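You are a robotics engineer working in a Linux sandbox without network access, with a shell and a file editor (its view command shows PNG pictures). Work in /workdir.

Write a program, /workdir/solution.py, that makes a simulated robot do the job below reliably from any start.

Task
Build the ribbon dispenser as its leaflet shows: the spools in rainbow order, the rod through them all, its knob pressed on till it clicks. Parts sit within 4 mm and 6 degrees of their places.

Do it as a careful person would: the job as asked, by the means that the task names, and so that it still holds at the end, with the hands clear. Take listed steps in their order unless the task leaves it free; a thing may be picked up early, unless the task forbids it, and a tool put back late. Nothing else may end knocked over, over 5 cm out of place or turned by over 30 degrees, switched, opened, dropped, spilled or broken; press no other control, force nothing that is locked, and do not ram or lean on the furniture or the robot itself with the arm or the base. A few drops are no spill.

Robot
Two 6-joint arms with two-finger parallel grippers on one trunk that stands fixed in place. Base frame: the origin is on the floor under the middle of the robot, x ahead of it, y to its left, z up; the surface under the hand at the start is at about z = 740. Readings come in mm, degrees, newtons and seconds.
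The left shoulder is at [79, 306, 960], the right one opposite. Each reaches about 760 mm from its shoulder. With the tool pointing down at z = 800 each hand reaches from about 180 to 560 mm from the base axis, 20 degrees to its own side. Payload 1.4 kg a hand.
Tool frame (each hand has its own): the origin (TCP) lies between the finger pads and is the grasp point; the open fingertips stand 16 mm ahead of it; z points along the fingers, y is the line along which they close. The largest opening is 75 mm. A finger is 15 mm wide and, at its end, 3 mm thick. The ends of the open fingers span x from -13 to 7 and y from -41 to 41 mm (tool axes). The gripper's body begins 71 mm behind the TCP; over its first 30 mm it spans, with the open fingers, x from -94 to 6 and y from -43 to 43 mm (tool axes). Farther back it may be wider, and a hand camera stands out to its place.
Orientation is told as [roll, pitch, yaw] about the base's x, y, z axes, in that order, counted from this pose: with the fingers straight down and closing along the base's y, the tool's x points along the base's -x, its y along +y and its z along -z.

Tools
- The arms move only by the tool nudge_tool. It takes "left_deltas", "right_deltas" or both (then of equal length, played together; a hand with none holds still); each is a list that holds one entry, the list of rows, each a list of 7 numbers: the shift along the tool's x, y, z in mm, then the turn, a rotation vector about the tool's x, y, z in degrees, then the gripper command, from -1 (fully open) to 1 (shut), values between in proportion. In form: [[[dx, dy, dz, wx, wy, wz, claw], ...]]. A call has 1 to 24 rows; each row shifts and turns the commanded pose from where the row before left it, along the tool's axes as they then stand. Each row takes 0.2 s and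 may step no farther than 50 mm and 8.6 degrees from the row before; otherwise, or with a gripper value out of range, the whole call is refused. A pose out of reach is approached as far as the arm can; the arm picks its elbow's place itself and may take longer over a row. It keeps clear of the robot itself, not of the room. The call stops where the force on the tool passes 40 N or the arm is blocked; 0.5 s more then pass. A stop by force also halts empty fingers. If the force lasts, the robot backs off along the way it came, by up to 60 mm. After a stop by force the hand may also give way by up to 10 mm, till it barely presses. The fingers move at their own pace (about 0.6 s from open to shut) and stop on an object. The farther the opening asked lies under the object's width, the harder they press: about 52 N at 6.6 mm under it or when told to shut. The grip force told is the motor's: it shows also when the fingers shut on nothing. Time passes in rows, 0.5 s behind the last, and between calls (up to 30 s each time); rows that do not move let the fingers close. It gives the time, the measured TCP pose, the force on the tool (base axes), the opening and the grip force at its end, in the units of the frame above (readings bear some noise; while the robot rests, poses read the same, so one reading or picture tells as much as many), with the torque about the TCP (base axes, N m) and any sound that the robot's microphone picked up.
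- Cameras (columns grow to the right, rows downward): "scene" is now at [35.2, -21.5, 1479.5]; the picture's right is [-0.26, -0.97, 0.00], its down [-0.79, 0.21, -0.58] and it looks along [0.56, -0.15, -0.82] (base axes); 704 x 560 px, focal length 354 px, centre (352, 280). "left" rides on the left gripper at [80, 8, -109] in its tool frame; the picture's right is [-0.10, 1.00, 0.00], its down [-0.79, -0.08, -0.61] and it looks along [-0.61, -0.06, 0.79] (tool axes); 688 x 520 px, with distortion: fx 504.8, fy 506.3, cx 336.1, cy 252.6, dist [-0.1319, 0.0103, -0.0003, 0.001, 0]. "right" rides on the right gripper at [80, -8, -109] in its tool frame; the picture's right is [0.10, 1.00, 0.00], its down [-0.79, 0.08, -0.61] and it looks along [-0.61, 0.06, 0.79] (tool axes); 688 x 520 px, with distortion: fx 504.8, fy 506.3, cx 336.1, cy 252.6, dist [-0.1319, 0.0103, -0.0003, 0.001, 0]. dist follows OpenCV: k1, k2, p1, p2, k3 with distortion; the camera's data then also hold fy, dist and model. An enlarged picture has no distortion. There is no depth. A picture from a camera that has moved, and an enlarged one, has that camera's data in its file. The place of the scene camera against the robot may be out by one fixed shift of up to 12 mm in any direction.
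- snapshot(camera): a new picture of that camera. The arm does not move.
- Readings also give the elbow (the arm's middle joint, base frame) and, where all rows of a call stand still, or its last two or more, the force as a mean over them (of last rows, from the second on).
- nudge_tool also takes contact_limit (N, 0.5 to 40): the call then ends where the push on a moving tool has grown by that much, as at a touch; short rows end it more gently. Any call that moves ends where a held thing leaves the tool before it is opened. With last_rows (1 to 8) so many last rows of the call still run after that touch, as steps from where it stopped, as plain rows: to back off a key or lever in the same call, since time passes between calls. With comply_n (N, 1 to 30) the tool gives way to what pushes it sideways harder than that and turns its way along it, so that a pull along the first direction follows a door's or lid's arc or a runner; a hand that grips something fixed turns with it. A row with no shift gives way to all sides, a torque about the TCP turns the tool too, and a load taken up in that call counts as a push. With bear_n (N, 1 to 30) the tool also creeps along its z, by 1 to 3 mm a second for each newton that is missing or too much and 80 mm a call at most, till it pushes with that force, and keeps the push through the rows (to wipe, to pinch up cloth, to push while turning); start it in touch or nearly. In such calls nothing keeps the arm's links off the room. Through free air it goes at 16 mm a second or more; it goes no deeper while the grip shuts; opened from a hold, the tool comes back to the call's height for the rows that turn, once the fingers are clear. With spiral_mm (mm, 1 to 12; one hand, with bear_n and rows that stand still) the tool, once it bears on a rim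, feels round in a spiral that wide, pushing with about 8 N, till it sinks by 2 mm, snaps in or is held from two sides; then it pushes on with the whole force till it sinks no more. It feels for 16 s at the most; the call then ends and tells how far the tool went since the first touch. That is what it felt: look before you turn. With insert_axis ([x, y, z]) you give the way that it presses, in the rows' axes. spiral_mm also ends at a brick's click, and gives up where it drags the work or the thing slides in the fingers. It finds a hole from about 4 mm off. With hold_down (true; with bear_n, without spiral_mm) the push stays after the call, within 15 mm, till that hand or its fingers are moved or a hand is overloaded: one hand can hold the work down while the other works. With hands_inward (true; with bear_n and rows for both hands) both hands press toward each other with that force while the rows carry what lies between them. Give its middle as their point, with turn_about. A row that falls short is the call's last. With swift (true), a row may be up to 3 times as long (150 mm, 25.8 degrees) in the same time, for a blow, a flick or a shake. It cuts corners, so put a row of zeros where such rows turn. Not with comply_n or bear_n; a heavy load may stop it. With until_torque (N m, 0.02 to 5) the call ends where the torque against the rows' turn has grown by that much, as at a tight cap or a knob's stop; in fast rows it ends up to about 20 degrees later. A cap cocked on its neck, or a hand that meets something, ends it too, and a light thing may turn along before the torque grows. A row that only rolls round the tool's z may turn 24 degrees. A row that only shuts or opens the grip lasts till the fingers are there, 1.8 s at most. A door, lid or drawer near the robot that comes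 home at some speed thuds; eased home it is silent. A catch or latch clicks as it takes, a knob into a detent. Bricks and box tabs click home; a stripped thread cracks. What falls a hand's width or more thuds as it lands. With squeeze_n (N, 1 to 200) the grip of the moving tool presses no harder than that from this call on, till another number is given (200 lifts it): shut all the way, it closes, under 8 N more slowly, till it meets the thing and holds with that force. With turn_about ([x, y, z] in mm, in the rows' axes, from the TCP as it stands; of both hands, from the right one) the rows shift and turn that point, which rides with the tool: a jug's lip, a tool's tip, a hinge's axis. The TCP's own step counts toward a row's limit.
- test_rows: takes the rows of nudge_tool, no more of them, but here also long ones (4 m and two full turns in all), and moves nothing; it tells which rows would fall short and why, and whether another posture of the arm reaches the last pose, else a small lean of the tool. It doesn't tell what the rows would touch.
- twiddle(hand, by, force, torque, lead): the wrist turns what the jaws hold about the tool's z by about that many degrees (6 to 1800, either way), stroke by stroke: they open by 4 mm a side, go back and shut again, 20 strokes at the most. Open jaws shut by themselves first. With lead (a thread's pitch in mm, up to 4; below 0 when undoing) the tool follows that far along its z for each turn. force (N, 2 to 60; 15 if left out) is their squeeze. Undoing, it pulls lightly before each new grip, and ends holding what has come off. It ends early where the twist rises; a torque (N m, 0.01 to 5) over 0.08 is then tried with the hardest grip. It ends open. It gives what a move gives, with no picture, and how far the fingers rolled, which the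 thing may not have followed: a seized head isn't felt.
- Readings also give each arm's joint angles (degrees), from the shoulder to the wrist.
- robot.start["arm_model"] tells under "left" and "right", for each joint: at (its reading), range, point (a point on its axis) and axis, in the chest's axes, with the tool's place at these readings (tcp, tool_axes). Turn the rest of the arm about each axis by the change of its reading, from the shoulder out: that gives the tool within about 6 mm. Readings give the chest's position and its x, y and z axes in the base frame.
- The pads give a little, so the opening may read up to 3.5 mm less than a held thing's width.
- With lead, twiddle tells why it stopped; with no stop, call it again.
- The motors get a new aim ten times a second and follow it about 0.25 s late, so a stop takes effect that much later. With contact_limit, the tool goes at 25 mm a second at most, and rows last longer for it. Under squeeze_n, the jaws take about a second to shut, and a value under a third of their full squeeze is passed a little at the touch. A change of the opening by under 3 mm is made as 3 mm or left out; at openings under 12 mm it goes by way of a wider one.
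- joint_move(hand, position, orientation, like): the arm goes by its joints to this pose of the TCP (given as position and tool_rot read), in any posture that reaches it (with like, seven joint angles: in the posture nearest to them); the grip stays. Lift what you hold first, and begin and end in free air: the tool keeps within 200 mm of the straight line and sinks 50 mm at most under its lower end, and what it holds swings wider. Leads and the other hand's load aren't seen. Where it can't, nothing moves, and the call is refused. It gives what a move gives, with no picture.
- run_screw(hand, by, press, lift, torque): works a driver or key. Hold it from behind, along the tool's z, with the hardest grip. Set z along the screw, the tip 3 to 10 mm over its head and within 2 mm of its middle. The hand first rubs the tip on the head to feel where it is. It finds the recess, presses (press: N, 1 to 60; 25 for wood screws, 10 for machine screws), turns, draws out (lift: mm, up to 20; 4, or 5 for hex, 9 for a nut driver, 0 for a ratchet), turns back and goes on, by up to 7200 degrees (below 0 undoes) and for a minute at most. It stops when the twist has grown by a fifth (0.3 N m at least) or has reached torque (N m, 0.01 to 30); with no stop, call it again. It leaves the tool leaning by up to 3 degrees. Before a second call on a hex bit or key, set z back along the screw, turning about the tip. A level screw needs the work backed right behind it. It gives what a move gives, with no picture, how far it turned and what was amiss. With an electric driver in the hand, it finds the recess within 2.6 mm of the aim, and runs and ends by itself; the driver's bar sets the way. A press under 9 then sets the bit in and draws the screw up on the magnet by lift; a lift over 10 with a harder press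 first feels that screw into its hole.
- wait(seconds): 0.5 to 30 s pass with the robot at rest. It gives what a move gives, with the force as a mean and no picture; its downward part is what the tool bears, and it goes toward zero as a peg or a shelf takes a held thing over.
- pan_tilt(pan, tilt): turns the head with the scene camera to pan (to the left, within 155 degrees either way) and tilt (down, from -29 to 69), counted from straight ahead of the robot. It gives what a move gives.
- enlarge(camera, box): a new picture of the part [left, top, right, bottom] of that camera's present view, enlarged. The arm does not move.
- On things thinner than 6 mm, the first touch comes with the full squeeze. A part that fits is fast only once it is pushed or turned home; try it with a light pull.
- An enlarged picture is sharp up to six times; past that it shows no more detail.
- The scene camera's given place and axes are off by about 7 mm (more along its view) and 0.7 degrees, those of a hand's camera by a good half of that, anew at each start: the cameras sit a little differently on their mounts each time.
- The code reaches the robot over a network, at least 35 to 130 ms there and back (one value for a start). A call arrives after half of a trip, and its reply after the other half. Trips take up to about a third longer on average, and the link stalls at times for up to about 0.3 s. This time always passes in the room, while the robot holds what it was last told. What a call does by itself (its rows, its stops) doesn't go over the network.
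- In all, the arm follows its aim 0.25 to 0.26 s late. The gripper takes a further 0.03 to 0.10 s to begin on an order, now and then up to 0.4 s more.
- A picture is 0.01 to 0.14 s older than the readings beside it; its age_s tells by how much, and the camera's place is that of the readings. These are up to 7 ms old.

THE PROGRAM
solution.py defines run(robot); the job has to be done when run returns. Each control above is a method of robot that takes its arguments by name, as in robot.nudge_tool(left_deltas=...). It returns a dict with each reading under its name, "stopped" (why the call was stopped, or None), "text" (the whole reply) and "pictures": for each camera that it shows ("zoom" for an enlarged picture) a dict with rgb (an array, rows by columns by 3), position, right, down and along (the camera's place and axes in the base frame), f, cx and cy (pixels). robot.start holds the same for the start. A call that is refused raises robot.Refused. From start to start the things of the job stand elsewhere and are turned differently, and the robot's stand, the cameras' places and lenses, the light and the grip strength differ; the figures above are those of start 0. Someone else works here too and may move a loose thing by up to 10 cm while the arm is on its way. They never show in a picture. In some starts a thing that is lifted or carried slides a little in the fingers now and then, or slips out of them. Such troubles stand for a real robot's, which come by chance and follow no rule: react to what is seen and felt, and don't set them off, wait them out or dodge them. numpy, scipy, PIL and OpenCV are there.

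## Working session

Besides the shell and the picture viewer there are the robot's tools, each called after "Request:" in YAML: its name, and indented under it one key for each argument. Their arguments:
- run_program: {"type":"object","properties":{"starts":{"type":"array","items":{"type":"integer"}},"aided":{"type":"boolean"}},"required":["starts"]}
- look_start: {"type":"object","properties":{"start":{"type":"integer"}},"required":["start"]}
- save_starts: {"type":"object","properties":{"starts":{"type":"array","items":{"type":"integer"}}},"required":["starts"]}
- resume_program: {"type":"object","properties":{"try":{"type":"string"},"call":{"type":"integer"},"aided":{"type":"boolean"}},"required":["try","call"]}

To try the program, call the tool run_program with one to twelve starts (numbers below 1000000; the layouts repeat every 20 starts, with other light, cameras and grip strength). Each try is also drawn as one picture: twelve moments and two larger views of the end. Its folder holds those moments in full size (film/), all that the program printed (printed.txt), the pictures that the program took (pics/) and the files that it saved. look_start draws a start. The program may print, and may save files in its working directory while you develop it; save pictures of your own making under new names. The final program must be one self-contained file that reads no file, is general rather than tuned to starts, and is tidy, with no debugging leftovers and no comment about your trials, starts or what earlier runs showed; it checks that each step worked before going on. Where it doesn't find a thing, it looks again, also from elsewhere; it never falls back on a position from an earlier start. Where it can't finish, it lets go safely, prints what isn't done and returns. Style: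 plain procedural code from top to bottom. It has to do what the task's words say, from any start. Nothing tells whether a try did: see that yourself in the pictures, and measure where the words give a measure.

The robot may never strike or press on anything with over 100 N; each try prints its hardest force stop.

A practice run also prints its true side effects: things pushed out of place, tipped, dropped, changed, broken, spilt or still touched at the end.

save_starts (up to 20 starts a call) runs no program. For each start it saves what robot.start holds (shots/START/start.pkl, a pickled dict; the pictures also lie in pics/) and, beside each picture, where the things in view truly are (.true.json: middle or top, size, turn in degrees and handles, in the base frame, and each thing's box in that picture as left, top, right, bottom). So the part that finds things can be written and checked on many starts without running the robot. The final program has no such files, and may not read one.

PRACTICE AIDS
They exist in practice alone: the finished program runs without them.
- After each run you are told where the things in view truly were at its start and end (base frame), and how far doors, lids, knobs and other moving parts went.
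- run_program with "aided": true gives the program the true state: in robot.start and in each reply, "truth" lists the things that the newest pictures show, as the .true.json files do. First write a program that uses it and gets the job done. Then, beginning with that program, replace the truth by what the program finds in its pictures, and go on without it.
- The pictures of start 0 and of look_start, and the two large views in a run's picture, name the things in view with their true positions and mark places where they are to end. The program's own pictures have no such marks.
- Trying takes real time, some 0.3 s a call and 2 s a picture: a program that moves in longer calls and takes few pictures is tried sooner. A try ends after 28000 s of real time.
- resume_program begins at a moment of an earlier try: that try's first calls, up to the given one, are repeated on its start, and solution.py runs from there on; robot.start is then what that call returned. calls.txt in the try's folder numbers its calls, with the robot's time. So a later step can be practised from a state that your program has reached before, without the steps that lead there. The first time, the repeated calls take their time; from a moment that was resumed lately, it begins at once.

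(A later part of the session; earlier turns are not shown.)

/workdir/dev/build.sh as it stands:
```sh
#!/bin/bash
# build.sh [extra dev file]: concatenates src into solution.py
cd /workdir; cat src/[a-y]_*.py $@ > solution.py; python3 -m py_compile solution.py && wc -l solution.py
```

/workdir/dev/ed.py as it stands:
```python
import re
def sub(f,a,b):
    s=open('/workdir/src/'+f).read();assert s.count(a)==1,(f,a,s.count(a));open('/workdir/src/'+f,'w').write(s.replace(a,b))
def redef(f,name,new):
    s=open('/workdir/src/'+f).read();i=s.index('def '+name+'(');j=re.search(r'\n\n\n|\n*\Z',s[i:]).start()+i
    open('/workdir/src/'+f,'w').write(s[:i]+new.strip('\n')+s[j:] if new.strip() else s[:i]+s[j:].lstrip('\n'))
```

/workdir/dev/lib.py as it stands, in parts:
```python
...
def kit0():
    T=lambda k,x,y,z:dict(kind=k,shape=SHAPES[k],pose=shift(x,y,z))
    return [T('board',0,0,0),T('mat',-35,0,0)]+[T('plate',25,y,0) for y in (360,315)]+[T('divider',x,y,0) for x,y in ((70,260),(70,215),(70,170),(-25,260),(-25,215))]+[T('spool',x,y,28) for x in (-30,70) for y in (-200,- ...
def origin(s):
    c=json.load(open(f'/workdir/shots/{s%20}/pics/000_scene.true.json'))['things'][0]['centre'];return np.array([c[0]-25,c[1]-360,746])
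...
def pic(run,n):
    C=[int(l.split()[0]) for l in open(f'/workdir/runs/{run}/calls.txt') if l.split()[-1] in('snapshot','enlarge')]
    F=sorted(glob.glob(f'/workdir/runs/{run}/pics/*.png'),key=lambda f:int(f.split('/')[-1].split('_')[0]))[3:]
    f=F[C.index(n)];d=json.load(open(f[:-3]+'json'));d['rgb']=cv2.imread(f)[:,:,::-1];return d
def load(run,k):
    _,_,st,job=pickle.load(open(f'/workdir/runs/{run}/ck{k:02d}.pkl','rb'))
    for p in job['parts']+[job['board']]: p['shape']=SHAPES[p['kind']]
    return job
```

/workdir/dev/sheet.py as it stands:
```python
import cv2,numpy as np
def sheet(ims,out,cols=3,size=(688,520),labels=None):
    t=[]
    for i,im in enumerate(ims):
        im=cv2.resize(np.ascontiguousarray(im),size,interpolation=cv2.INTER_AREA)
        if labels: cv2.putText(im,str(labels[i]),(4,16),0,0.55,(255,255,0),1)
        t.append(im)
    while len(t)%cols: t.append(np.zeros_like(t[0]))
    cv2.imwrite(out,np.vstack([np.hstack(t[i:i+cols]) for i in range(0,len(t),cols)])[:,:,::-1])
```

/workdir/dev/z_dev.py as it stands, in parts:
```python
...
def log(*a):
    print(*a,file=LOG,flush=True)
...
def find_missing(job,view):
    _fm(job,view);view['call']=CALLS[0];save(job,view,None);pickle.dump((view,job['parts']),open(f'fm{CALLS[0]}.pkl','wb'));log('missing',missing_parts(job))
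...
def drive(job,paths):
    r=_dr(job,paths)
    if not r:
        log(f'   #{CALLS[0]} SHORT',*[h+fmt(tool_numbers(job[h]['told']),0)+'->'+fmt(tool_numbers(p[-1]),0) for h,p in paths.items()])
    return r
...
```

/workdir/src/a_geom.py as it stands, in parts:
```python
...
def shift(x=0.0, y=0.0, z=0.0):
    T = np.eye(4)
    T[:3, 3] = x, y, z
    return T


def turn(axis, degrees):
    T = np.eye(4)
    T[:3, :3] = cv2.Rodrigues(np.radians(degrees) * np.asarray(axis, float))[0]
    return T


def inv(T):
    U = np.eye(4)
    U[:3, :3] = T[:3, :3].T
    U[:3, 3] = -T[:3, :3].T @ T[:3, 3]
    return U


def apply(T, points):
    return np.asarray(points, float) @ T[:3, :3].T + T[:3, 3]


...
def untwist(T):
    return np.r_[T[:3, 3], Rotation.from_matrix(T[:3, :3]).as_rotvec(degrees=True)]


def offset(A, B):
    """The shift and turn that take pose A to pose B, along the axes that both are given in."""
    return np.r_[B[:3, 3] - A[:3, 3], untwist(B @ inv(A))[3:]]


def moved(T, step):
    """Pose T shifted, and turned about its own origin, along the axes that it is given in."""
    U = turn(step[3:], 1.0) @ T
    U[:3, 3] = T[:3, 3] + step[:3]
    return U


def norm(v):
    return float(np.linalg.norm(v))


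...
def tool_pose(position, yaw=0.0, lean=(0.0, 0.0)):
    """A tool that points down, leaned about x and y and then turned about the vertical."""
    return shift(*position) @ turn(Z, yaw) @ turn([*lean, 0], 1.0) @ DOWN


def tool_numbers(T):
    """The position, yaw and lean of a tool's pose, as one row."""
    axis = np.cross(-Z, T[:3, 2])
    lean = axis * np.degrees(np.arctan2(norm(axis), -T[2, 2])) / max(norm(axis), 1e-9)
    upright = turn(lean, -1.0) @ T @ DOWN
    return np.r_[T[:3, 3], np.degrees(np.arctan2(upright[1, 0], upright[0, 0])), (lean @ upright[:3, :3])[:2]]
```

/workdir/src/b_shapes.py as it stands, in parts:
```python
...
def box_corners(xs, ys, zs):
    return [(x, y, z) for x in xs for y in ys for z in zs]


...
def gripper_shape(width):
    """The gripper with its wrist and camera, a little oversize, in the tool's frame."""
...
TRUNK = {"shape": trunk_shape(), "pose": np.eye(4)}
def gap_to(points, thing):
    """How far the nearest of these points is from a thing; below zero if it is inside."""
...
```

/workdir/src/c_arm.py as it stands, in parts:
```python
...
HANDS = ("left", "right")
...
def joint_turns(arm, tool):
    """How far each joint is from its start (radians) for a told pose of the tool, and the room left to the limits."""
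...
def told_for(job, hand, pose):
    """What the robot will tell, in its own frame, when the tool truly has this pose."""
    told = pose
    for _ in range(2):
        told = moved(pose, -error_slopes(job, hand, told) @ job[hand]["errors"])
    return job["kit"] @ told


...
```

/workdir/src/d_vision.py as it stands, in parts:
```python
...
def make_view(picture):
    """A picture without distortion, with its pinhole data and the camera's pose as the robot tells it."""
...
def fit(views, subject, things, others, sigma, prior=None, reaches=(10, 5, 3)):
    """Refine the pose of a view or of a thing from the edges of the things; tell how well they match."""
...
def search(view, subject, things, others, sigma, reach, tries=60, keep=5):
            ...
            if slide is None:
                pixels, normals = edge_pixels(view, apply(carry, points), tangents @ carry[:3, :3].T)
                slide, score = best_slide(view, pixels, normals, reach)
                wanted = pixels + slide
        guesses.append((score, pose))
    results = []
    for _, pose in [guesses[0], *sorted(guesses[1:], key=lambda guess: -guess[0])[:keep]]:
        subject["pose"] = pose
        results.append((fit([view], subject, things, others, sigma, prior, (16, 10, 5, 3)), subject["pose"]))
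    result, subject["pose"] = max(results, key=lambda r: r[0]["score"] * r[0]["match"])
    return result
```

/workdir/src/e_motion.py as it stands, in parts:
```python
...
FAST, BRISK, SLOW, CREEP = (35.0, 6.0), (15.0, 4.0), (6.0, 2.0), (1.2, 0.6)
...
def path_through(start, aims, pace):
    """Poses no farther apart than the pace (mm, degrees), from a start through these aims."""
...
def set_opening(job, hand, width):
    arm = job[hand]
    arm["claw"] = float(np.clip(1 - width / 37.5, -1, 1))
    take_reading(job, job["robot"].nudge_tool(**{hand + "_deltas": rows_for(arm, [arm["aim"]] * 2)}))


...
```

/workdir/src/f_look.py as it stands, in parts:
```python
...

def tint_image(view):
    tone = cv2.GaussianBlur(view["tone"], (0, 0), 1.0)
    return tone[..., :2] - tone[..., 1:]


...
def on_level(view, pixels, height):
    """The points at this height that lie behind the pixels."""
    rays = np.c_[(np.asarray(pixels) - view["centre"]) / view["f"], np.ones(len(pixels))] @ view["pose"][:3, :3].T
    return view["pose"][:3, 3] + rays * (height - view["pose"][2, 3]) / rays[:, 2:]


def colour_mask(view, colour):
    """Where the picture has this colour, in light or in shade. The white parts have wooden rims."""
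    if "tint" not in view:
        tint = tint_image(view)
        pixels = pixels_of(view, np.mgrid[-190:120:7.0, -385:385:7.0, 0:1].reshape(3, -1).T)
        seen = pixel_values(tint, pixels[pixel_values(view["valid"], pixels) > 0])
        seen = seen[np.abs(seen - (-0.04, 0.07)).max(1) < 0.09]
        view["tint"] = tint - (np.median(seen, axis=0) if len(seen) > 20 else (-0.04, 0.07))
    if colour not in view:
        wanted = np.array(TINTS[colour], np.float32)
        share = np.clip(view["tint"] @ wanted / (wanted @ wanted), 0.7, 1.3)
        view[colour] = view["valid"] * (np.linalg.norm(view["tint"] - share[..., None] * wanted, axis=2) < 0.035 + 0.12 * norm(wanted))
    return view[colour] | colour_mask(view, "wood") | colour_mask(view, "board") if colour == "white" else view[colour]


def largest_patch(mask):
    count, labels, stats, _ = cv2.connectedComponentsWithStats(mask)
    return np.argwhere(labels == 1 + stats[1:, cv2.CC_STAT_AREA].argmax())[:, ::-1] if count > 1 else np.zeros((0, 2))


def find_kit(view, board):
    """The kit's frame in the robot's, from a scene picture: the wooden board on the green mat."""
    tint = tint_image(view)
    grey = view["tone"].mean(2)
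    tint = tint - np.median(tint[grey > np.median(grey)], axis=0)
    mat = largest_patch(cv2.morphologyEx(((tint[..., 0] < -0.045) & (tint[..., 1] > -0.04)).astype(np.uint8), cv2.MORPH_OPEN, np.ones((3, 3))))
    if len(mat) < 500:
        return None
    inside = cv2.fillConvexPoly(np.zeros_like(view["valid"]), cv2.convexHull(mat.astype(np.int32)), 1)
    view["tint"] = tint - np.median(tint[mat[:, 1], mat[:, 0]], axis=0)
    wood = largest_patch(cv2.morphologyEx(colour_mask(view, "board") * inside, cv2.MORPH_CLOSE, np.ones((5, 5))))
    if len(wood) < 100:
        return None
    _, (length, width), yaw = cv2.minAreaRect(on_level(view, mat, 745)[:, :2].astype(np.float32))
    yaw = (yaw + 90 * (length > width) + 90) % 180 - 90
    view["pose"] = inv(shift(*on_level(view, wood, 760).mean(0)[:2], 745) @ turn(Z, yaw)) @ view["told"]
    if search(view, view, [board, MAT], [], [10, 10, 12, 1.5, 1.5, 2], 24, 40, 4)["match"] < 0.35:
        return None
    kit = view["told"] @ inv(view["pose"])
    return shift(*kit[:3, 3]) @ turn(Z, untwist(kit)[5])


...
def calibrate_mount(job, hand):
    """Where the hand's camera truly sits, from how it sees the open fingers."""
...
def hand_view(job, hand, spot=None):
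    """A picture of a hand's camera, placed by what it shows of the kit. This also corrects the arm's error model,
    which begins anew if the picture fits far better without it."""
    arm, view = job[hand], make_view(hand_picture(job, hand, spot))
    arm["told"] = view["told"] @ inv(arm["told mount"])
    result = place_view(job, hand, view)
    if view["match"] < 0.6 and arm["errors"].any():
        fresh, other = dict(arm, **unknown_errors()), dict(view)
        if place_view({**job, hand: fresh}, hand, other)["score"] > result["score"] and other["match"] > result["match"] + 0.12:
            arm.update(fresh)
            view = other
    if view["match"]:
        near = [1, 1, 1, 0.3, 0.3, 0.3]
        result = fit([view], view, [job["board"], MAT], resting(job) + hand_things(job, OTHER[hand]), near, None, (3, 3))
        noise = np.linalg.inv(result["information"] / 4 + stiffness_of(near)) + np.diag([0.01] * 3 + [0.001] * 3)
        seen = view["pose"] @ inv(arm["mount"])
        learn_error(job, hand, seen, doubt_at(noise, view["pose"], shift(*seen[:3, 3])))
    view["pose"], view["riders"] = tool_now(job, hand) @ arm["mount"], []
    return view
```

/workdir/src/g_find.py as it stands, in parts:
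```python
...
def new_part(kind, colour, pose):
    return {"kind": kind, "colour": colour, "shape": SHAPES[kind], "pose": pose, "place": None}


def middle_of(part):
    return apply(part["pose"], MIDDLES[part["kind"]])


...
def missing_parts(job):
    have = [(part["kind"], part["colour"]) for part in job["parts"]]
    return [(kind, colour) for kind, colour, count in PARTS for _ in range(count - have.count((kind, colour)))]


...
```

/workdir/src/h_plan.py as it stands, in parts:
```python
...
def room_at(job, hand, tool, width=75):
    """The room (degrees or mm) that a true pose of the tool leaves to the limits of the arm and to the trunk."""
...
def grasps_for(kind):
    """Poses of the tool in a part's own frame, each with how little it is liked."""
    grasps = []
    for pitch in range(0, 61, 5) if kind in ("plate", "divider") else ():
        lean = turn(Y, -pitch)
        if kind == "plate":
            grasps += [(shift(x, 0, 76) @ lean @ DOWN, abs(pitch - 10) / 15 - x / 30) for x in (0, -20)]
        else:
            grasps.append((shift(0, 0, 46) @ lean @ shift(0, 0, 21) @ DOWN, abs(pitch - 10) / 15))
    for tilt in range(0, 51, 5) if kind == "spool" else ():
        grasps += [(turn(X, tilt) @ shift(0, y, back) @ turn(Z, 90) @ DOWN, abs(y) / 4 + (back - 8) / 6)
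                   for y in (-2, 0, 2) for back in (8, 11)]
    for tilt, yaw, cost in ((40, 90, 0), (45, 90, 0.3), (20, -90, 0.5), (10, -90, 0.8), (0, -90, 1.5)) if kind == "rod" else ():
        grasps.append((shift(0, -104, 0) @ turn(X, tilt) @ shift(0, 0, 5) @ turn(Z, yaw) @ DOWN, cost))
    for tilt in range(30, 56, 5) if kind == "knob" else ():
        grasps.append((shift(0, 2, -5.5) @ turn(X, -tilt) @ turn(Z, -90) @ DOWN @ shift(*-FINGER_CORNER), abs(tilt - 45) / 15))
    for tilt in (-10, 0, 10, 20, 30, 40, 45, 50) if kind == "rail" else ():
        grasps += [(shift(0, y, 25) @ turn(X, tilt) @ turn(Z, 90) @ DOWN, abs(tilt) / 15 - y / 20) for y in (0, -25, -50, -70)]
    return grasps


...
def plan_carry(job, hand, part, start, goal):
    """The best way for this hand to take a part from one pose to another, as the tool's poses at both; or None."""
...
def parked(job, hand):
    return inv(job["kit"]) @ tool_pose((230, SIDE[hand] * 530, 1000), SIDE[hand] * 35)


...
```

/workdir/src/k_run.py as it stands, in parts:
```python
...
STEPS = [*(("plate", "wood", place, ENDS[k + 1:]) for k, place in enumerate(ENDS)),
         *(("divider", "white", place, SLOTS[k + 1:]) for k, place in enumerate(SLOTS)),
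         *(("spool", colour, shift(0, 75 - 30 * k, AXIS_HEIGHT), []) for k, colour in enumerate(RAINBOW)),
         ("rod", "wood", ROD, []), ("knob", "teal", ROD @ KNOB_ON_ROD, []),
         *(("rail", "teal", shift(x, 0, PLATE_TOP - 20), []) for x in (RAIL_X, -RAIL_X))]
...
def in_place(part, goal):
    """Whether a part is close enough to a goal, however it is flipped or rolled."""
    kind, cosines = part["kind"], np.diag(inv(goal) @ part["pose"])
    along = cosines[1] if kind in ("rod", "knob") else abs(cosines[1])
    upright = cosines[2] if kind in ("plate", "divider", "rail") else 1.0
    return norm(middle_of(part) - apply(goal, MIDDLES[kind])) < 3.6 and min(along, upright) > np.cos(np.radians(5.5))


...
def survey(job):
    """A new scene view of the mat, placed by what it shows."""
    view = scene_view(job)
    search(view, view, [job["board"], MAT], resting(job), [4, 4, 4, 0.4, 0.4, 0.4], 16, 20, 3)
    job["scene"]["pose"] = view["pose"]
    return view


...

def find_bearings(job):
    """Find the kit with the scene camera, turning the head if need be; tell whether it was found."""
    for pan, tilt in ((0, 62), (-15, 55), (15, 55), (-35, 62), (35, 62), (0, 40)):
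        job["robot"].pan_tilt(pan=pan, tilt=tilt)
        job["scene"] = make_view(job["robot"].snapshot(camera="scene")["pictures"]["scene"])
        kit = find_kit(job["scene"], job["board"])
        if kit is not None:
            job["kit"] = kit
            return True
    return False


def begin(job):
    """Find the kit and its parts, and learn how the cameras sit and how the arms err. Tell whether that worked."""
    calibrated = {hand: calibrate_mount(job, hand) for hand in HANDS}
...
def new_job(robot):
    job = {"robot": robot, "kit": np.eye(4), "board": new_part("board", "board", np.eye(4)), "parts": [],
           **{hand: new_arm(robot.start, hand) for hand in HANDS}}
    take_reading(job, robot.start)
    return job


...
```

View /tmp/a.jpg

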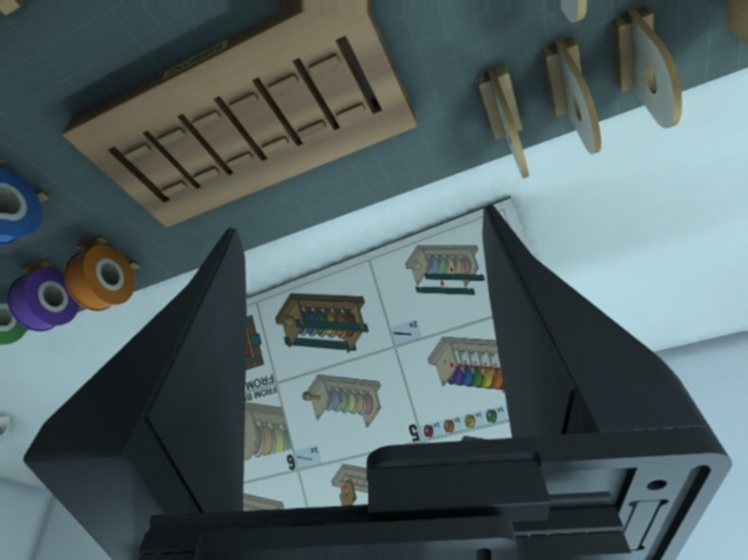

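```bash
cd /workdir; python3 - <<'EOF'
import sys;sys.path.insert(0,'dev')
from ed import *
sub('f_look.py','''        seen = seen[np.abs(seen - (-0.04, 0.07)).max(1) < 0.09]
        view["tint"] = tint - (np.median(seen, axis=0) if len(seen) > 20 else (-0.04, 0.07))
''','''        view["tint"] = tint - (mat_tint(seen) if len(seen) > 20 else 0)
''')
sub('f_look.py','''def colour_mask(view, colour):''','''def mat_tint(tints):
    """The mat's tint, from samples of it of which many may be hidden by things that are less green."""
    greenest = np.median(tints[tints[:, 0] <= np.percentile(tints[:, 0], 40)], axis=0)
    distances = np.abs(tints - greenest).max(1)
    return np.median(tints[distances < distances.min() + 0.05], axis=0)


def colour_mask(view, colour):''')
sub('f_look.py','''    if view["match"] < 0.6 and arm["errors"].any():''','''    if view["match"] < 0.6 and arm["held"] is None and arm["errors"].any():''')
sub('d_vision.py','''        results.append((fit([view], subject, things, others, sigma, prior, (16, 10, 5, 3)), subject["pose"]))
''','''        result = fit([view], subject, things, others, sigma, prior, (16, 10, 5, 3))
        if not results or norm(np.linalg.solve(spread, untwist(inv(prior) @ subject["pose"]))) < 8:
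            results.append((result, subject["pose"]))
''')
sub('h_plan.py','''abs(tilt) / 15 - y / 20) for y in (0, -25, -50, -70)]''','''abs(tilt) / 15 + max(-y / 20, y / 15))
                   for y in (0, -25, -50, -70, 25, 50, 70)]''')
sub('k_run.py','''    along = cosines[1] if kind in ("rod", "knob") else abs(cosines[1])
''','''    along = 1.0 if kind == "spool" else cosines[1] if kind in ("rod", "knob") else abs(cosines[1])
''')
sub('k_run.py','''however it is flipped or rolled."""''','''however it is flipped or rolled. Its walls keep a spool straight."""''')
EOF
cat > dev/t21.py <<'EOF'
import sys;sys.path.insert(0,'dev')
import lib
from lib import *
class Fake:
    def __init__(s,run,gain): s.run=run;s.gain=gain;s.n=5;s.start=pickle.load(open(f'runs/{run}/ck00.pkl','rb'))[2]
    def pan_tilt(s,**k): assert s.n==5,'kit not found'
    def p(s,name):
        s.n+=1;d=pic(s.run,s.n);d['rgb']=np.clip(d['rgb']*np.array(s.gain),0,255).astype(np.uint8);return {'pictures':{name:d}}
    def snapshot(s,camera): return s.p(camera)
    def enlarge(s,**k): return s.p('zoom')
def trial(run,gain):
    r=Fake(run,gain);job=new_job(r)
    try: find_bearings(job)
    except AssertionError: return 'NOKIT'
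    for h in HANDS: job[h]['told']=job['kit']@parked(job,h)
    find_missing(job,survey(job))
    ref=kit0();bad=[(p['colour'],p['kind']) for p in job['parts'] if p['kind']!='rail' and min(norm(middle_of(p)-middle_of(q)) for q in ref if q['kind']==p['kind'])>5]
    return f"missing {[c+' '+k for k,c in missing_parts(job)]} bad {bad} q{min(p['quality'] for p in job['parts']):.2f}"
if __name__=='__main__':
    for run in sys.argv[1:]:
        for gain in ((0.78,1,1.14),(1.2,1,0.8),(0.87,1.05,0.87),(1.1,0.92,1.1)): print(run,gain,trial(run,gain),flush=True)
EOF
(python3 dev/t21.py 025_start104 025_start115 > /tmp/o1 2>&1 &  python3 dev/t21.py 025_start109 024_start74 > /tmp/o2 2>&1; wait); cat /tmp/o1 /tmp/o2 | cut -c1-200
```

```text
025_start104 (0.78, 1, 1.14) missing [] bad [] q0.77
025_start104 (1.2, 1, 0.8) missing [] bad [] q0.76
025_start104 (0.87, 1.05, 0.87) missing [] bad [] q0.77
025_start104 (1.1, 0.92, 1.1) NOKIT
025_start115 (0.78, 1, 1.14) missing [] bad [] q0.75
025_start115 (1.2, 1, 0.8) missing [] bad [] q0.73
025_start115 (0.87, 1.05, 0.87) missing [] bad [] q0.75
025_start115 (1.1, 0.92, 1.1) missing [] bad [] q0.76
025_start109 (0.78, 1, 1.14) missing [] bad [] q0.75
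025_start109 (1.2, 1, 0.8) missing [] bad [] q0.75
025_start109 (0.87, 1.05, 0.87) missing [] bad [] q0.75
025_start109 (1.1, 0.92, 1.1) NOKIT
024_start74 (0.78, 1, 1.14) NOKIT
024_start74 (1.2, 1, 0.8) missing [] bad [] q0.78
024_start74 (0.87, 1.05, 0.87) missing [] bad [] q0.78
024_start74 (1.1, 0.92, 1.1) NOKIT
```

```bash
cd /workdir; python3 - <<'EOF'
import sys;sys.path.insert(0,'dev')
from ed import *
sub('f_look.py','''    tint = tint_image(view)
    grey = view["tone"].mean(2)
    tint = tint - np.median(tint[grey > np.median(grey)], axis=0)
''','''    grey = view["rgb"].mean(2)
    white = np.median(view["rgb"][grey > np.median(grey)], axis=0)
    tint = tint_image(view["rgb"] * white.mean() / white)
''')
sub('f_look.py','''def tint_image(view):
    tone = cv2.GaussianBlur(view["tone"], (0, 0), 1.0)''','''def tint_image(rgb):
    tone = cv2.GaussianBlur(np.log(np.maximum(rgb, 0) + 25), (0, 0), 1.0)''')
sub('f_look.py','''        tint = tint_image(view)
''','''        tint = tint_image(view["rgb"])
''')
EOF
cat > /tmp/m.py <<'EOF'
import sys;sys.path.insert(0,'dev')
from t21 import *
for run in sorted(glob.glob('runs/02[45]_*'))[int(sys.argv[1])::2]:
    run=run[5:];out=[];ref=load(run,0)['kit']
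    for gain in ((1,1,1),(0.78,1,1.14),(1.2,1,0.8),(0.87,1.05,0.87),(1.1,0.92,1.1),(0.5,0.5,0.5),(1.4,1.4,1.4)):
        r=Fake(run,gain);v=make_view(r.snapshot('scene')['pictures']['scene']);k=find_kit(v,new_part('board','board',np.eye(4)))
        out.append('NO' if k is None else f"{norm(offset(ref,k)[:3]):.0f}")
    print(run,*out,flush=True)
EOF
(python3 /tmp/m.py 0 > /tmp/o1 2>&1 &  python3 /tmp/m.py 1 > /tmp/o2 2>&1; wait); cat /tmp/o1 /tmp/o2 | cut -c1-200
```

```text
024_start27 0 0 0 0 0 0 0
024_start39 0 0 0 0 0 0 0
024_start51 0 0 NO 0 0 0 NO
024_start61 0 0 0 0 0 0 0
024_start74 0 0 0 0 0 0 0
024_start84 0 0 0 0 0 0 0
025_start101 0 0 0 0 0 0 0
025_start103 0 0 0 0 0 0 0
025_start106 0 0 0 0 0 0 0
025_start110 0 0 0 0 0 0 0
025_start115 0 0 0 0 0 0 NO
025_start118 0 0 0 0 0 0 0
024_start33 0 0 0 0 0 0 0
024_start45 0 0 0 0 0 0 NO
024_start58 0 0 0 0 0 0 0
024_start62 0 0 0 0 0 NO 0
024_start76 0 0 0 0 0 0 0
024_start90 0 0 0 0 0 0 0
025_start102 0 0 0 0 0 0 0
025_start104 0 0 0 0 0 0 0
025_start109 0 0 0 0 0 0 0
025_start111 0 0 0 0 0 0 0
025_start117 0 0 0 0 0 0 0
025_start134 0 0 0 0 0 0 0
```

```bash
cd /workdir; python3 - <<'EOF'
import sys;sys.path.insert(0,'dev')
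from ed import *
sub('f_look.py','def find_kit(view, board):','def find_kit(view, board, greenness):')
sub('f_look.py','''    mat = largest_patch(cv2.morphologyEx(((tint[..., 0] < -0.045) & (tint[..., 1] > -0.04)).astype(np.uint8), cv2.MORPH_OPEN, np.ones((3, 3))))
''','''    green = (tint[..., 0] < -greenness) & (tint[..., 1] > -0.04)
    mat = largest_patch(cv2.morphologyEx(green.astype(np.uint8), cv2.MORPH_OPEN, np.ones((3, 3))))
''')
sub('f_look.py','''    view["pose"] = inv(shift(*on_level(view, wood, 760).mean(0)[:2], 745) @ turn(Z, yaw)) @ view["told"]
''','''    view["pose"] = inv(shift(*on_level(view, wood, 760).mean(0)[:2], 745) @ turn(Z, yaw)) @ view["told"]
''')
redef('k_run.py','find_bearings','''
def find_bearings(job):
    """Find the kit with the scene camera, turning the head if need be; tell whether it was found."""
    for pan, tilt in ((0, 62), (-15, 55), (15, 55), (-35, 62), (35, 62), (0, 40)):
        job["robot"].pan_tilt(pan=pan, tilt=tilt)
        picture = job["robot"].snapshot(camera="scene")["pictures"]["scene"]
        for greenness in (0.045, 0.07, 0.03):
            job["scene"] = make_view(picture)
            kit = find_kit(job["scene"], job["board"], greenness)
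            if kit is not None:
                job["kit"] = kit
                return True
    return False
''')
EOF
cat > /tmp/m.py <<'EOF'
import sys;sys.path.insert(0,'dev')
import lib
from t21 import *
_s=lib.search
def s(*a):
    r=_s(*a);print(f"m{r['match']:.2f}",end=' ');return r
lib.search=s
for run,gain in (('024_start51',(1.2,1,.8)),('024_start51',(1.4,)*3),('025_start115',(1.4,)*3),('024_start45',(1.4,)*3),('024_start62',(.5,)*3),('024_start62',(1,)*3),('025_start103',(1,)*3)):
    ref=load(run,0)['kit']
    for g in (0.045,0.07,0.03):
        r=Fake(run,gain);v=make_view(r.snapshot('scene')['pictures']['scene']);k=find_kit(v,new_part('board','board',np.eye(4)),g)
        print('NO' if k is None else f"{norm(offset(ref,k)[:3]):.0f}",end=' | ')
    print(run,gain)
EOF
python3 /tmp/m.py
```

```text
m0.27 NO | m0.33 NO | m0.26 NO | 024_start51 (1.2, 1, 0.8)
m0.35 NO | NO | m0.32 NO | 024_start51 (1.4, 1.4, 1.4)
m0.26 NO | m0.26 NO | m0.60 0 | 025_start115 (1.4, 1.4, 1.4)
NO | NO | m0.29 NO | 024_start45 (1.4, 1.4, 1.4)
NO | m0.24 NO | m0.59 0 | 024_start62 (0.5, 0.5, 0.5)
m0.61 0 | NO | m0.61 0 | 024_start62 (1, 1, 1)
m0.68 0 | m0.68 0 | m0.68 0 | 025_start103 (1, 1, 1)
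```

Request:
save_starts:
  starts: [500,501,502,503,504,505,506,507,508,509,510,511,512,513,514,515,516,517,518,519]

```text
shots/500: start.pkl, pics/000_scene.true.json, pics/000_right.true.json, pics/000_left.true.json
shots/501: start.pkl, pics/000_scene.true.json, pics/000_right.true.json, pics/000_left.true.json
shots/502: start.pkl, pics/000_scene.true.json, pics/000_right.true.json, pics/000_left.true.json
shots/503: start.pkl, pics/000_scene.true.json, pics/000_right.true.json, pics/000_left.true.json
shots/504: start.pkl, pics/000_scene.true.json, pics/000_right.true.json, pics/000_left.true.json
shots/505: start.pkl, pics/000_scene.true.json, pics/000_right.true.json, pics/000_left.true.json
shots/506: start.pkl, pics/000_scene.true.json, pics/000_right.true.json, pics/000_left.true.json
shots/507: start.pkl, pics/000_scene.true.json, pics/000_right.true.json, pics/000_left.true.json
shots/508: start.pkl, pics/000_scene.true.json, pics/000_right.true.json, pics/000_left.true.json
shots/509: start.pkl, pics/000_scene.true.json, pics/000_right.true.json, pics/000_left.true.json
shots/510: start.pkl, pics/000_scene.true.json, pics/000_right.true.json, pics/000_left.true.json
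shots/511: start.pkl, pics/000_scene.true.json, pics/000_right.true.json, pics/000_left.true.json
shots/512: start.pkl, pics/000_scene.true.json, pics/000_right.true.json, pics/000_left.true.json
shots/513: start.pkl, pics/000_scene.true.json, pics/000_right.true.json, pics/000_left.true.json
shots/514: start.pkl, pics/000_scene.true.json, pics/000_right.true.json, pics/000_left.true.json
shots/515: start.pkl, pics/000_scene.true.json, pics/000_right.true.json, pics/000_left.true.json
shots/516: start.pkl, pics/000_scene.true.json, pics/000_right.true.json, pics/000_left.true.json
shots/517: start.pkl, pics/000_scene.true.json, pics/000_right.true.json, pics/000_left.true.json
shots/518: start.pkl, pics/000_scene.true.json, pics/000_right.true.json, pics/000_left.true.json
shots/519: start.pkl, pics/000_scene.true.json, pics/000_right.true.json, pics/000_left.true.json
```

Request:
save_starts:
  starts: [520,521,522,523,524,525,526,527,528,529,530,531,532,533,534,535,536,537,538,539]

```text
shots/520: start.pkl, pics/000_scene.true.json, pics/000_right.true.json, pics/000_left.true.json
shots/521: start.pkl, pics/000_scene.true.json, pics/000_right.true.json, pics/000_left.true.json
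shots/522: start.pkl, pics/000_scene.true.json, pics/000_right.true.json, pics/000_left.true.json
shots/523: start.pkl, pics/000_scene.true.json, pics/000_right.true.json, pics/000_left.true.json
shots/524: start.pkl, pics/000_scene.true.json, pics/000_right.true.json, pics/000_left.true.json
shots/525: start.pkl, pics/000_scene.true.json, pics/000_right.true.json, pics/000_left.true.json
shots/526: start.pkl, pics/000_scene.true.json, pics/000_right.true.json, pics/000_left.true.json
shots/527: start.pkl, pics/000_scene.true.json, pics/000_right.true.json, pics/000_left.true.json
shots/528: start.pkl, pics/000_scene.true.json, pics/000_right.true.json, pics/000_left.true.json
shots/529: start.pkl, pics/000_scene.true.json, pics/000_right.true.json, pics/000_left.true.json
shots/530: start.pkl, pics/000_scene.true.json, pics/000_right.true.json, pics/000_left.true.json
shots/531: start.pkl, pics/000_scene.true.json, pics/000_right.true.json, pics/000_left.true.json
shots/532: start.pkl, pics/000_scene.true.json, pics/000_right.true.json, pics/000_left.true.json
shots/533: start.pkl, pics/000_scene.true.json, pics/000_right.true.json, pics/000_left.true.json
shots/534: start.pkl, pics/000_scene.true.json, pics/000_right.true.json, pics/000_left.true.json
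shots/535: start.pkl, pics/000_scene.true.json, pics/000_right.true.json, pics/000_left.true.json
shots/536: start.pkl, pics/000_scene.true.json, pics/000_right.true.json, pics/000_left.true.json
shots/537: start.pkl, pics/000_scene.true.json, pics/000_right.true.json, pics/000_left.true.json
shots/538: start.pkl, pics/000_scene.true.json, pics/000_right.true.json, pics/000_left.true.json
shots/539: start.pkl, pics/000_scene.true.json, pics/000_right.true.json, pics/000_left.true.json
```

```bash
cd /workdir; sed -i 's/\["match"\] < 0.35:/["match"] < 0.42:/' src/f_look.py; grep -c "0.42" src/f_look.py; cat > dev/t22.py <<'EOF'
import sys;sys.path.insert(0,'dev')
import lib
from lib import *
_s=lib.search;M=[]
def s(*a):
    r=_s(*a);M.append(r['match']);return r
lib.search=s
class Fake:
    def __init__(s,st): s.start=st
    def snapshot(s,camera): return s.start
for n in range(500+int(sys.argv[1]),540,2):
    st=pickle.load(open(f'shots/{n}/start.pkl','rb'));job=new_job(Fake(st));M.clear()
    cal=[calibrate_mount(job,h) for h in HANDS];k=None
    for g in (0.045,0.07,0.03):
        k=find_kit(make_view(st['pictures']['scene']),job['board'],g)
        if k is not None: break
    W=[]
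    for c in ('scene','left','right'):
        r=st['pictures'][c]['rgb'].reshape(-1,3).astype(float);g=r.mean(1);W.append(np.median(r[g>np.percentile(g,60)],axis=0).astype(int).tolist())
    print(n,np.round(M,2),'NO' if k is None else (k[:3,3]-origin(n)).round(),*W,flush=True)
EOF
(python3 dev/t22.py 0 > /tmp/o1 2>&1 &  python3 dev/t22.py 1 > /tmp/o2 2>&1; wait); sort /tmp/o1 /tmp/o2 | sed 's/, /,/g; s/  */ /g' | cut -c1-140
```

```text
2
500 [0.98 0.97 0.66] [ 8. 2. 17.] [166,166,162] [164,170,167] [130,110,96]
501 [0.98 0.97 0.59] [ 12. -10. 3.] [192,176,169] [168,136,113] [177,141,115]
502 [0.98 0.97 0.57] [-8. 2. 8.] [173,165,156] [173,136,108] [155,147,137]
503 [0.96 0.98 0.66] [ 6. 3. 14.] [143,144,145] [199,188,175] [174,162,151]
504 [0.92 0.96 0.64] [-3. 2. -0.] [168,154,141] [201,184,162] [200,172,145]
505 [0.97 0.98 0.62] [-19. 7. 10.] [195,187,181] [187,143,120] [184,170,160]
506 [0.95 0.96 0.65] [-6. 5. 9.] [146,151,161] [132,120,107] [156,113,86]
507 [0.94 0.97 0.57] [ 8. -7. 0.] [169,160,156] [159,122,102] [175,162,153]
508 [0.98 0.97 0.56] [ -5. 1. -10.] [165,164,160] [211,203,190] [135,120,119]
509 [0.98 0.98 0.65] [-0. 13. -1.] [172,160,149] [204,196,183] [176,159,143]
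510 [0.98 0.97 0.65] [ 0. 16. 6.] [155,153,144] [180,173,156] [148,120,91]
511 [0.95 0.97 0.65] [1. 8. 6.] [155,149,136] [221,212,192] [182,167,146]
512 [0.96 0.98 0.67] [ 4. 13. -4.] [173,170,163] [204,191,177] [160,135,114]
513 [0.92 0.98 0.62] [ 4. 3. -1.] [181,175,170] [221,201,182] [153,118,96]
514 [0.99 0.97 0.67] [10. 5. -4.] [181,173,167] [201,193,180] [182,150,128]
515 [0.99 0.97 0.58] [-20. 6. 12.] [167,168,167] [139,117,105] [149,108,89]
516 [0.96 0.97 0.61] [ 12. -12. 3.] [169,164,160] [153,129,111] [164,138,113]
517 [0.95 0.96 0.64] [-7. 1. -7.] [185,181,175] [143,117,98] [183,172,163]
518 [0.94 0.97 0.63] [-1. 13. 3.] [190,181,168] [196,150,122] [224,205,184]
519 [0.98 0.97 0.69] [-1. -2. -1.] [142,141,138] [217,207,203] [165,141,122]
520 [0.99 0.97 0.65] [ 8. 11. 3.] [174,167,160] [207,196,183] [154,120,92]
521 [0.95 0.97 0.57] [-20. -27. -1.] [193,189,189] [180,149,129] [160,137,121]
522 [0.97 0.99 0.56] [19. 5. 3.] [162,146,136] [148,132,122] [169,157,142]
523 [0.98 0.98 0.63] [ 11. -4. -11.] [214,194,178] [255,254,235] [179,153,129]
524 [0.97 0.95 0.65] [-9. 14. -6.] [198,195,193] [219,213,210] [176,155,145]
525 [0.97 0.96 0.58] [6. 7. 4.] [163,157,150] [156,132,120] [158,123,99]
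526 [0.98 0.94 0.69] [ 7. -3. 19.] [163,154,140] [163,148,131] [168,132,103]
527 [0.97 0.96 0.59] [-7. -2. -7.] [217,195,182] [161,131,108] [195,167,148]
528 [0.98 0.96 0.58] [ 11. -18. 8.] [167,156,151] [204,192,182] [163,152,146]
529 [0.96 0.95 0.66] [ 1. -17. -2.] [183,174,164] [193,193,185] [197,192,180]
530 [0.96 0.94 0.65] [ 8. -12. 0.] [170,167,163] [239,241,236] [160,131,109]
531 [0.97 0.98 0.64] [ 0. -3. 3.] [154,143,137] [208,180,162] [161,145,134]
532 [0.97 0.98 0.65] [ 2. -14. -11.] [200,192,182] [166,137,113] [194,162,137]
533 [0.97 0.96 0.66] [-6. 2. 4.] [170,168,165] [214,211,196] [144,118,98]
534 [0.99 0.99 0.66] [22. 4. 6.] [153,143,135] [203,192,171] [140,118,95]
535 [0.98 0.96 0.55] [ -2. -21. 4.] [171,164,159] [167,178,178] [185,156,138]
536 [0.97 0.95 0.67] [16. -4. -3.] [196,185,172] [233,217,199] [165,136,118]
537 [0.96 0.97 0.61] [-11. 2. 6.] [161,158,152] [123,101,83] [148,120,104]
538 [0.98 0.98 0.54] [ 4. -1. 0.] [198,190,182] [192,156,128] [167,138,116]
539 [0.96 0.97 0.69] [-3. 5. 11.] [167,161,157] [202,196,180] [151,123,101]
```

```bash
cd /workdir; cat > /tmp/m.py <<'EOF'
import sys;sys.path.insert(0,'dev')
from lib import *
for run in ('025_start118','024_start58'):
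    job=load(run,16);job['parts']=[p for p in job['parts'] if p['place'] is not None]
    part=new_part('rail','teal',shift(-187,-325,0)@turn(Z,-2.3));job['parts'].append(part)
    for h in HANDS:
        t=time.time();p=plan_carry(job,h,part,part['pose'],job['board']['pose']@STEPS[16][2])
        print(run,h,p and (round(p['cost'],1),tool_numbers(p['take']).round(),tool_numbers(p['leave']).round(),tool_numbers(told_for(job,h,p['take'])).round(),room_at(job,h,p['take'],20)),round(time.time()-t,1))
EOF
python3 /tmp/m.py
```

```text
025_start118 left None 0.7
025_start118 right (4.3, array([-187., -375.,   25.,  -92.,   -8.,   -0.]), array([-37.,  50.,  97.,  90.,   0.,   0.]), array([ 184., -443.,  772.,  -92.,   -9.,    1.]), np.float64(14.97976940179916)) 0.7
024_start58 left None 0.4
024_start58 right (np.float64(4.6), array([-187., -375.,   25.,  -92.,   -8.,   -0.]), array([-37.,  50.,  97.,  90.,   0.,   0.]), array([ 183., -441.,  772.,  -92.,   -9.,    1.]), np.float64(13.221477461060147)) 0.7
```

```bash
cd /workdir; cat > dev/z_probe2.py <<'EOF'


def run(robot):
    import pickle
    job = new_job(robot);rng=np.random.default_rng(1);out=[]
    drive(job,{'right':path_through(job['right']['aim'],[tool_pose((300,-400,880))],FAST)})
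    set_opening(job,'right',20)
    a=job['right']['aim']
    while len(out)<900:
        T=tool_pose((rng.uniform(160,230),rng.uniform(-490,-300),rng.choice([772,rng.uniform(772,900)])),rng.choice([-90,-90,90])+rng.normal()*6,(0,0))
        T=moved(T,np.r_[0,0,0,rng.uniform(-25,25),rng.uniform(-8,25),0])
        g=gap_to(apply(T,gripper_shape(20)['points']),TRUNK)
        via=T.copy();via[0,3]=270
        if min(joint_turns(job['right'],P)[1] for P in (T,via))<4 or not -12<g<45: continue
        r=robot.test_rows(right_deltas=[[[*untwist(inv(a)@via).tolist(),job['right']['claw']],[*untwist(inv(via)@T).tolist(),job['right']['claw']]]])
        out.append((T,g,r['text']))
    pickle.dump(out,open('limits.pkl','wb'));print(sum('short' in o[2] for o in out))
EOF
dev/build.sh dev/z_probe2.py
```

```text
1895 solution.py
```

Request:
run_program:
  starts: [58]

```text
start 58: the program ran to its end; ended at 96 s after 903 calls; force stops 0; side effects: none; picture: runs/028_start58/film.png
truly, at the start (base frame, mm): wooden end plate middle [395.0, 290.0, 788.0], turned -90.0 degrees; wooden end plate middle [395.0, 245.0, 788.0], turned -90.0 degrees; white divider middle [440.0, 145.0, 783.0], turned -90.0 degrees; white divider middle [440.0, 100.0, 783.0], turned -90.0 degrees; white divider middle [345.0, 190.0, 783.0], turned -90.0 degrees; white divider middle [345.0, 145.0, 783.0], turned -90.0 degrees; red satin spool middle [340.0, -340.0, 774.0], turned 180.0 degrees; orange satin spool middle [440.0, -270.0, 774.0], turned 180.0 degrees; yellow satin spool middle [340.0, -410.0, 774.0], turned 180.0 degrees; green satin spool middle [440.0, -410.0, 774.0], turned 180.0 degrees; blue satin spool middle [340.0, -270.0, 774.0], turned 180.0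 degrees; purple satin spool middle [440.0, -340.0, 774.0], turned 180.0 degrees; wooden spool rod middle [235.0, -79.0, 762.0], turned -16.0 degrees; teal notched rail middle [183.0, -395.0, 756.0], turned 88.0 degrees; teal notched rail middle [210.0, -335.0, 756.0], turned -90.0 degrees; teal end knob middle [260.0, 130.0, 758.0], turned -89.0 degrees
truly, at the end (base frame, mm): wooden end plate middle [395.0, 290.0, 788.0], turned -90.0 degrees; wooden end plate middle [395.0, 245.0, 788.0], turned -90.0 degrees; white divider middle [440.0, 145.0, 783.0], turned -90.0 degrees; white divider middle [440.0, 100.0, 783.0], turned -90.0 degrees; white divider middle [345.0, 190.0, 783.0], turned -90.0 degrees; white divider middle [345.0, 145.0, 783.0], turned -90.0 degrees; red satin spool middle [340.0, -340.0, 774.0], turned 180.0 degrees; orange satin spool middle [440.0, -270.0, 774.0], turned 180.0 degrees; yellow satin spool middle [340.0, -410.0, 774.0], turned 180.0 degrees; green satin spool middle [440.0, -410.0, 774.0], turned 180.0 degrees; blue satin spool middle [340.0, -270.0, 774.0], turned 180.0 degrees; purple satin spool middle [440.0, -340.0, 774.0], turned 180.0 degrees; wooden spool rod middle [235.0, -79.0, 762.0], turned -16.0 degrees; teal notched rail middle [183.0, -395.0, 756.0], turned 88.0 degrees; teal notched rail middle [210.0, -335.0, 756.0], turned -90.0 degrees; teal end knob middle [260.0, 130.0, 758.0], turned -89.0 degrees
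170
```

```bash
cd /workdir; dev/build.sh dev/z_dev.py; cat > /tmp/m.py <<'EOF'
import sys;sys.path.insert(0,'dev')
from lib import *
D=pickle.load(open('runs/028_start58/limits.pkl','rb'))
import collections
print(collections.Counter(re.sub(r'[-\d.]+','#',d[2])[:90] for d in D))
G=np.array([d[1] for d in D]);B=np.array(['short' in d[2] for d in D]);N=np.array([tool_numbers(d[0]) for d in D])
for lo in range(-12,45,4): m=(G>=lo)&(G<lo+4);print(lo,m.sum(),B[m].sum(),end=' | ')
print()
for d,n in zip(D,N):
    if 'short' in d[2] and d[1]>8: print(n.round(),round(d[1]),re.findall(r'short by (\S+)',d[2]),apply(d[0],[80,-8,-109]).round())
EOF
python3 /tmp/m.py | head -40
```

```text
2007 solution.py
Counter({'every row is in reach': 730, "right hand would fall short: row # (row #: the arm would meet the robot's body; short by #": 170})
-12 69 60 | -8 97 56 | -4 76 23 | 0 67 9 | 4 81 7 | 8 91 9 | 12 82 2 | 16 70 3 | 20 61 0 | 24 51 0 | 28 50 0 | 32 31 0 | 36 44 1 | 40 23 0 | 44 7 0 | 
[ 185. -417.  802.  -92.   -0.   23.] 9 ['13.0'] [ 178. -385.  934.]
[ 171. -424.  783.  -99.  -22.   -1.] 10 ['6.0'] [ 218. -350.  886.]
[ 190. -415.  772.  -94.  -11.   15.] 13 ['4.0'] [ 207. -367.  898.]
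[ 171. -429.  772.  -87.  -17.   11.] 11 ['9.0'] [ 193. -370.  892.]
[ 169. -427.  832.  -84.  -16.    2.] 18 ['13.0'] [ 184. -349.  942.]
[ 165. -426.  772.  -97.  -14.   10.] 11 ['20.0'] [ 194. -368.  891.]
[ 164. -435.  802.  -92.  -15.   -4.] 11 ['17.0'] [ 187. -348.  904.]
[ 191. -437.  772. -100.    1.   -1.] 17 ['16.0'] [ 196. -355.  879.]
[ 170. -443.  799.  -97.  -19.  -13.] 14 ['6.0'] [ 207. -344.  884.]
[ 168. -461.  772.  -88.  -24.  -21.] 9 ['5.0'] [ 194. -347.  840.]
[ 170. -437.  829.  -89.  -17.    0.] 39 ['11.0'] [ 193. -357.  936.]
[ 166. -420.  772.  -87.  -23.    9.] 10 ['10.0'] [ 200. -356.  886.]
[ 209. -424.  772.  -88.    5.    5.] 11 ['4.0'] [ 188. -354.  886.]
[ 198. -406.  772.  -93.   -1.   21.] 11 ['9.0'] [ 194. -369.  902.]
[ 162. -428.  800.  -92.   -7.   14.] 17 ['26.0'] [ 170. -376.  925.]
```

```bash
cd /workdir; cat > /tmp/m.py <<'EOF'
import sys;sys.path.insert(0,'dev')
from lib import *
from scipy.optimize import differential_evolution as de
D=pickle.load(open('runs/028_start58/limits.pkl','rb'))
T=np.array([d[0] for d in D],np.float32);B=np.array(['short' in d[2] for d in D])
def edges(xs,ys,zs,n=9):
    c=np.array(box_corners(xs,ys,zs));return np.vstack([np.linspace(a,b,n) for i,a in enumerate(c) for b in c[i+1:] if (a!=b).sum()==1])
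def gap(P,tr):
    W=np.einsum('nij,pj->npi',T[:,:3,:3],P.astype(np.float32))+T[:,None,:3,3]
    return np.maximum(np.maximum(W[...,0]-tr[0],-W[...,1]-tr[1]),W[...,2]-tr[2]).min(1)
def model(p):
    tr=(160,p[0],p[1])
    return np.minimum(gap(edges((-96,p[2]),(-p[3],p[3]),(p[4],p[5])),tr),gap(edges((p[6],p[7]),(-p[8],p[8]),(p[9],p[10])),tr))
def loss(p):
    g=model(p);return np.maximum(0,np.where(B,g,-g)+0.5).clip(0,8).sum()
r=de(loss,[(390,430),(870,910),(0,50),(38,55),(-140,-90),(-80,-50),(0,70),(70,120),(10,55),(-170,-110),(-110,-60)],popsize=8,maxiter=45,seed=0,polish=False)
g=model(r.x);print(r.x.round(),r.fun,(B&(g>0)).sum(),(~B&(g<0)).sum(),np.sort(g[B])[-8:],np.sort(g[~B])[:8])
EOF
timeout 560 python3 /tmp/m.py
```

```text
[ 428.  887.   12.   38. -110.  -55.    3.  112.   11. -142. -109.] 309.76384249561073 43 30 [20.38 23.41 27.52 27.53 29.83 30.1  31.68 34.43] [-12.7   -8.75  -8.46  -5.    -4.84  -4.68  -4.28  -4.01]
```

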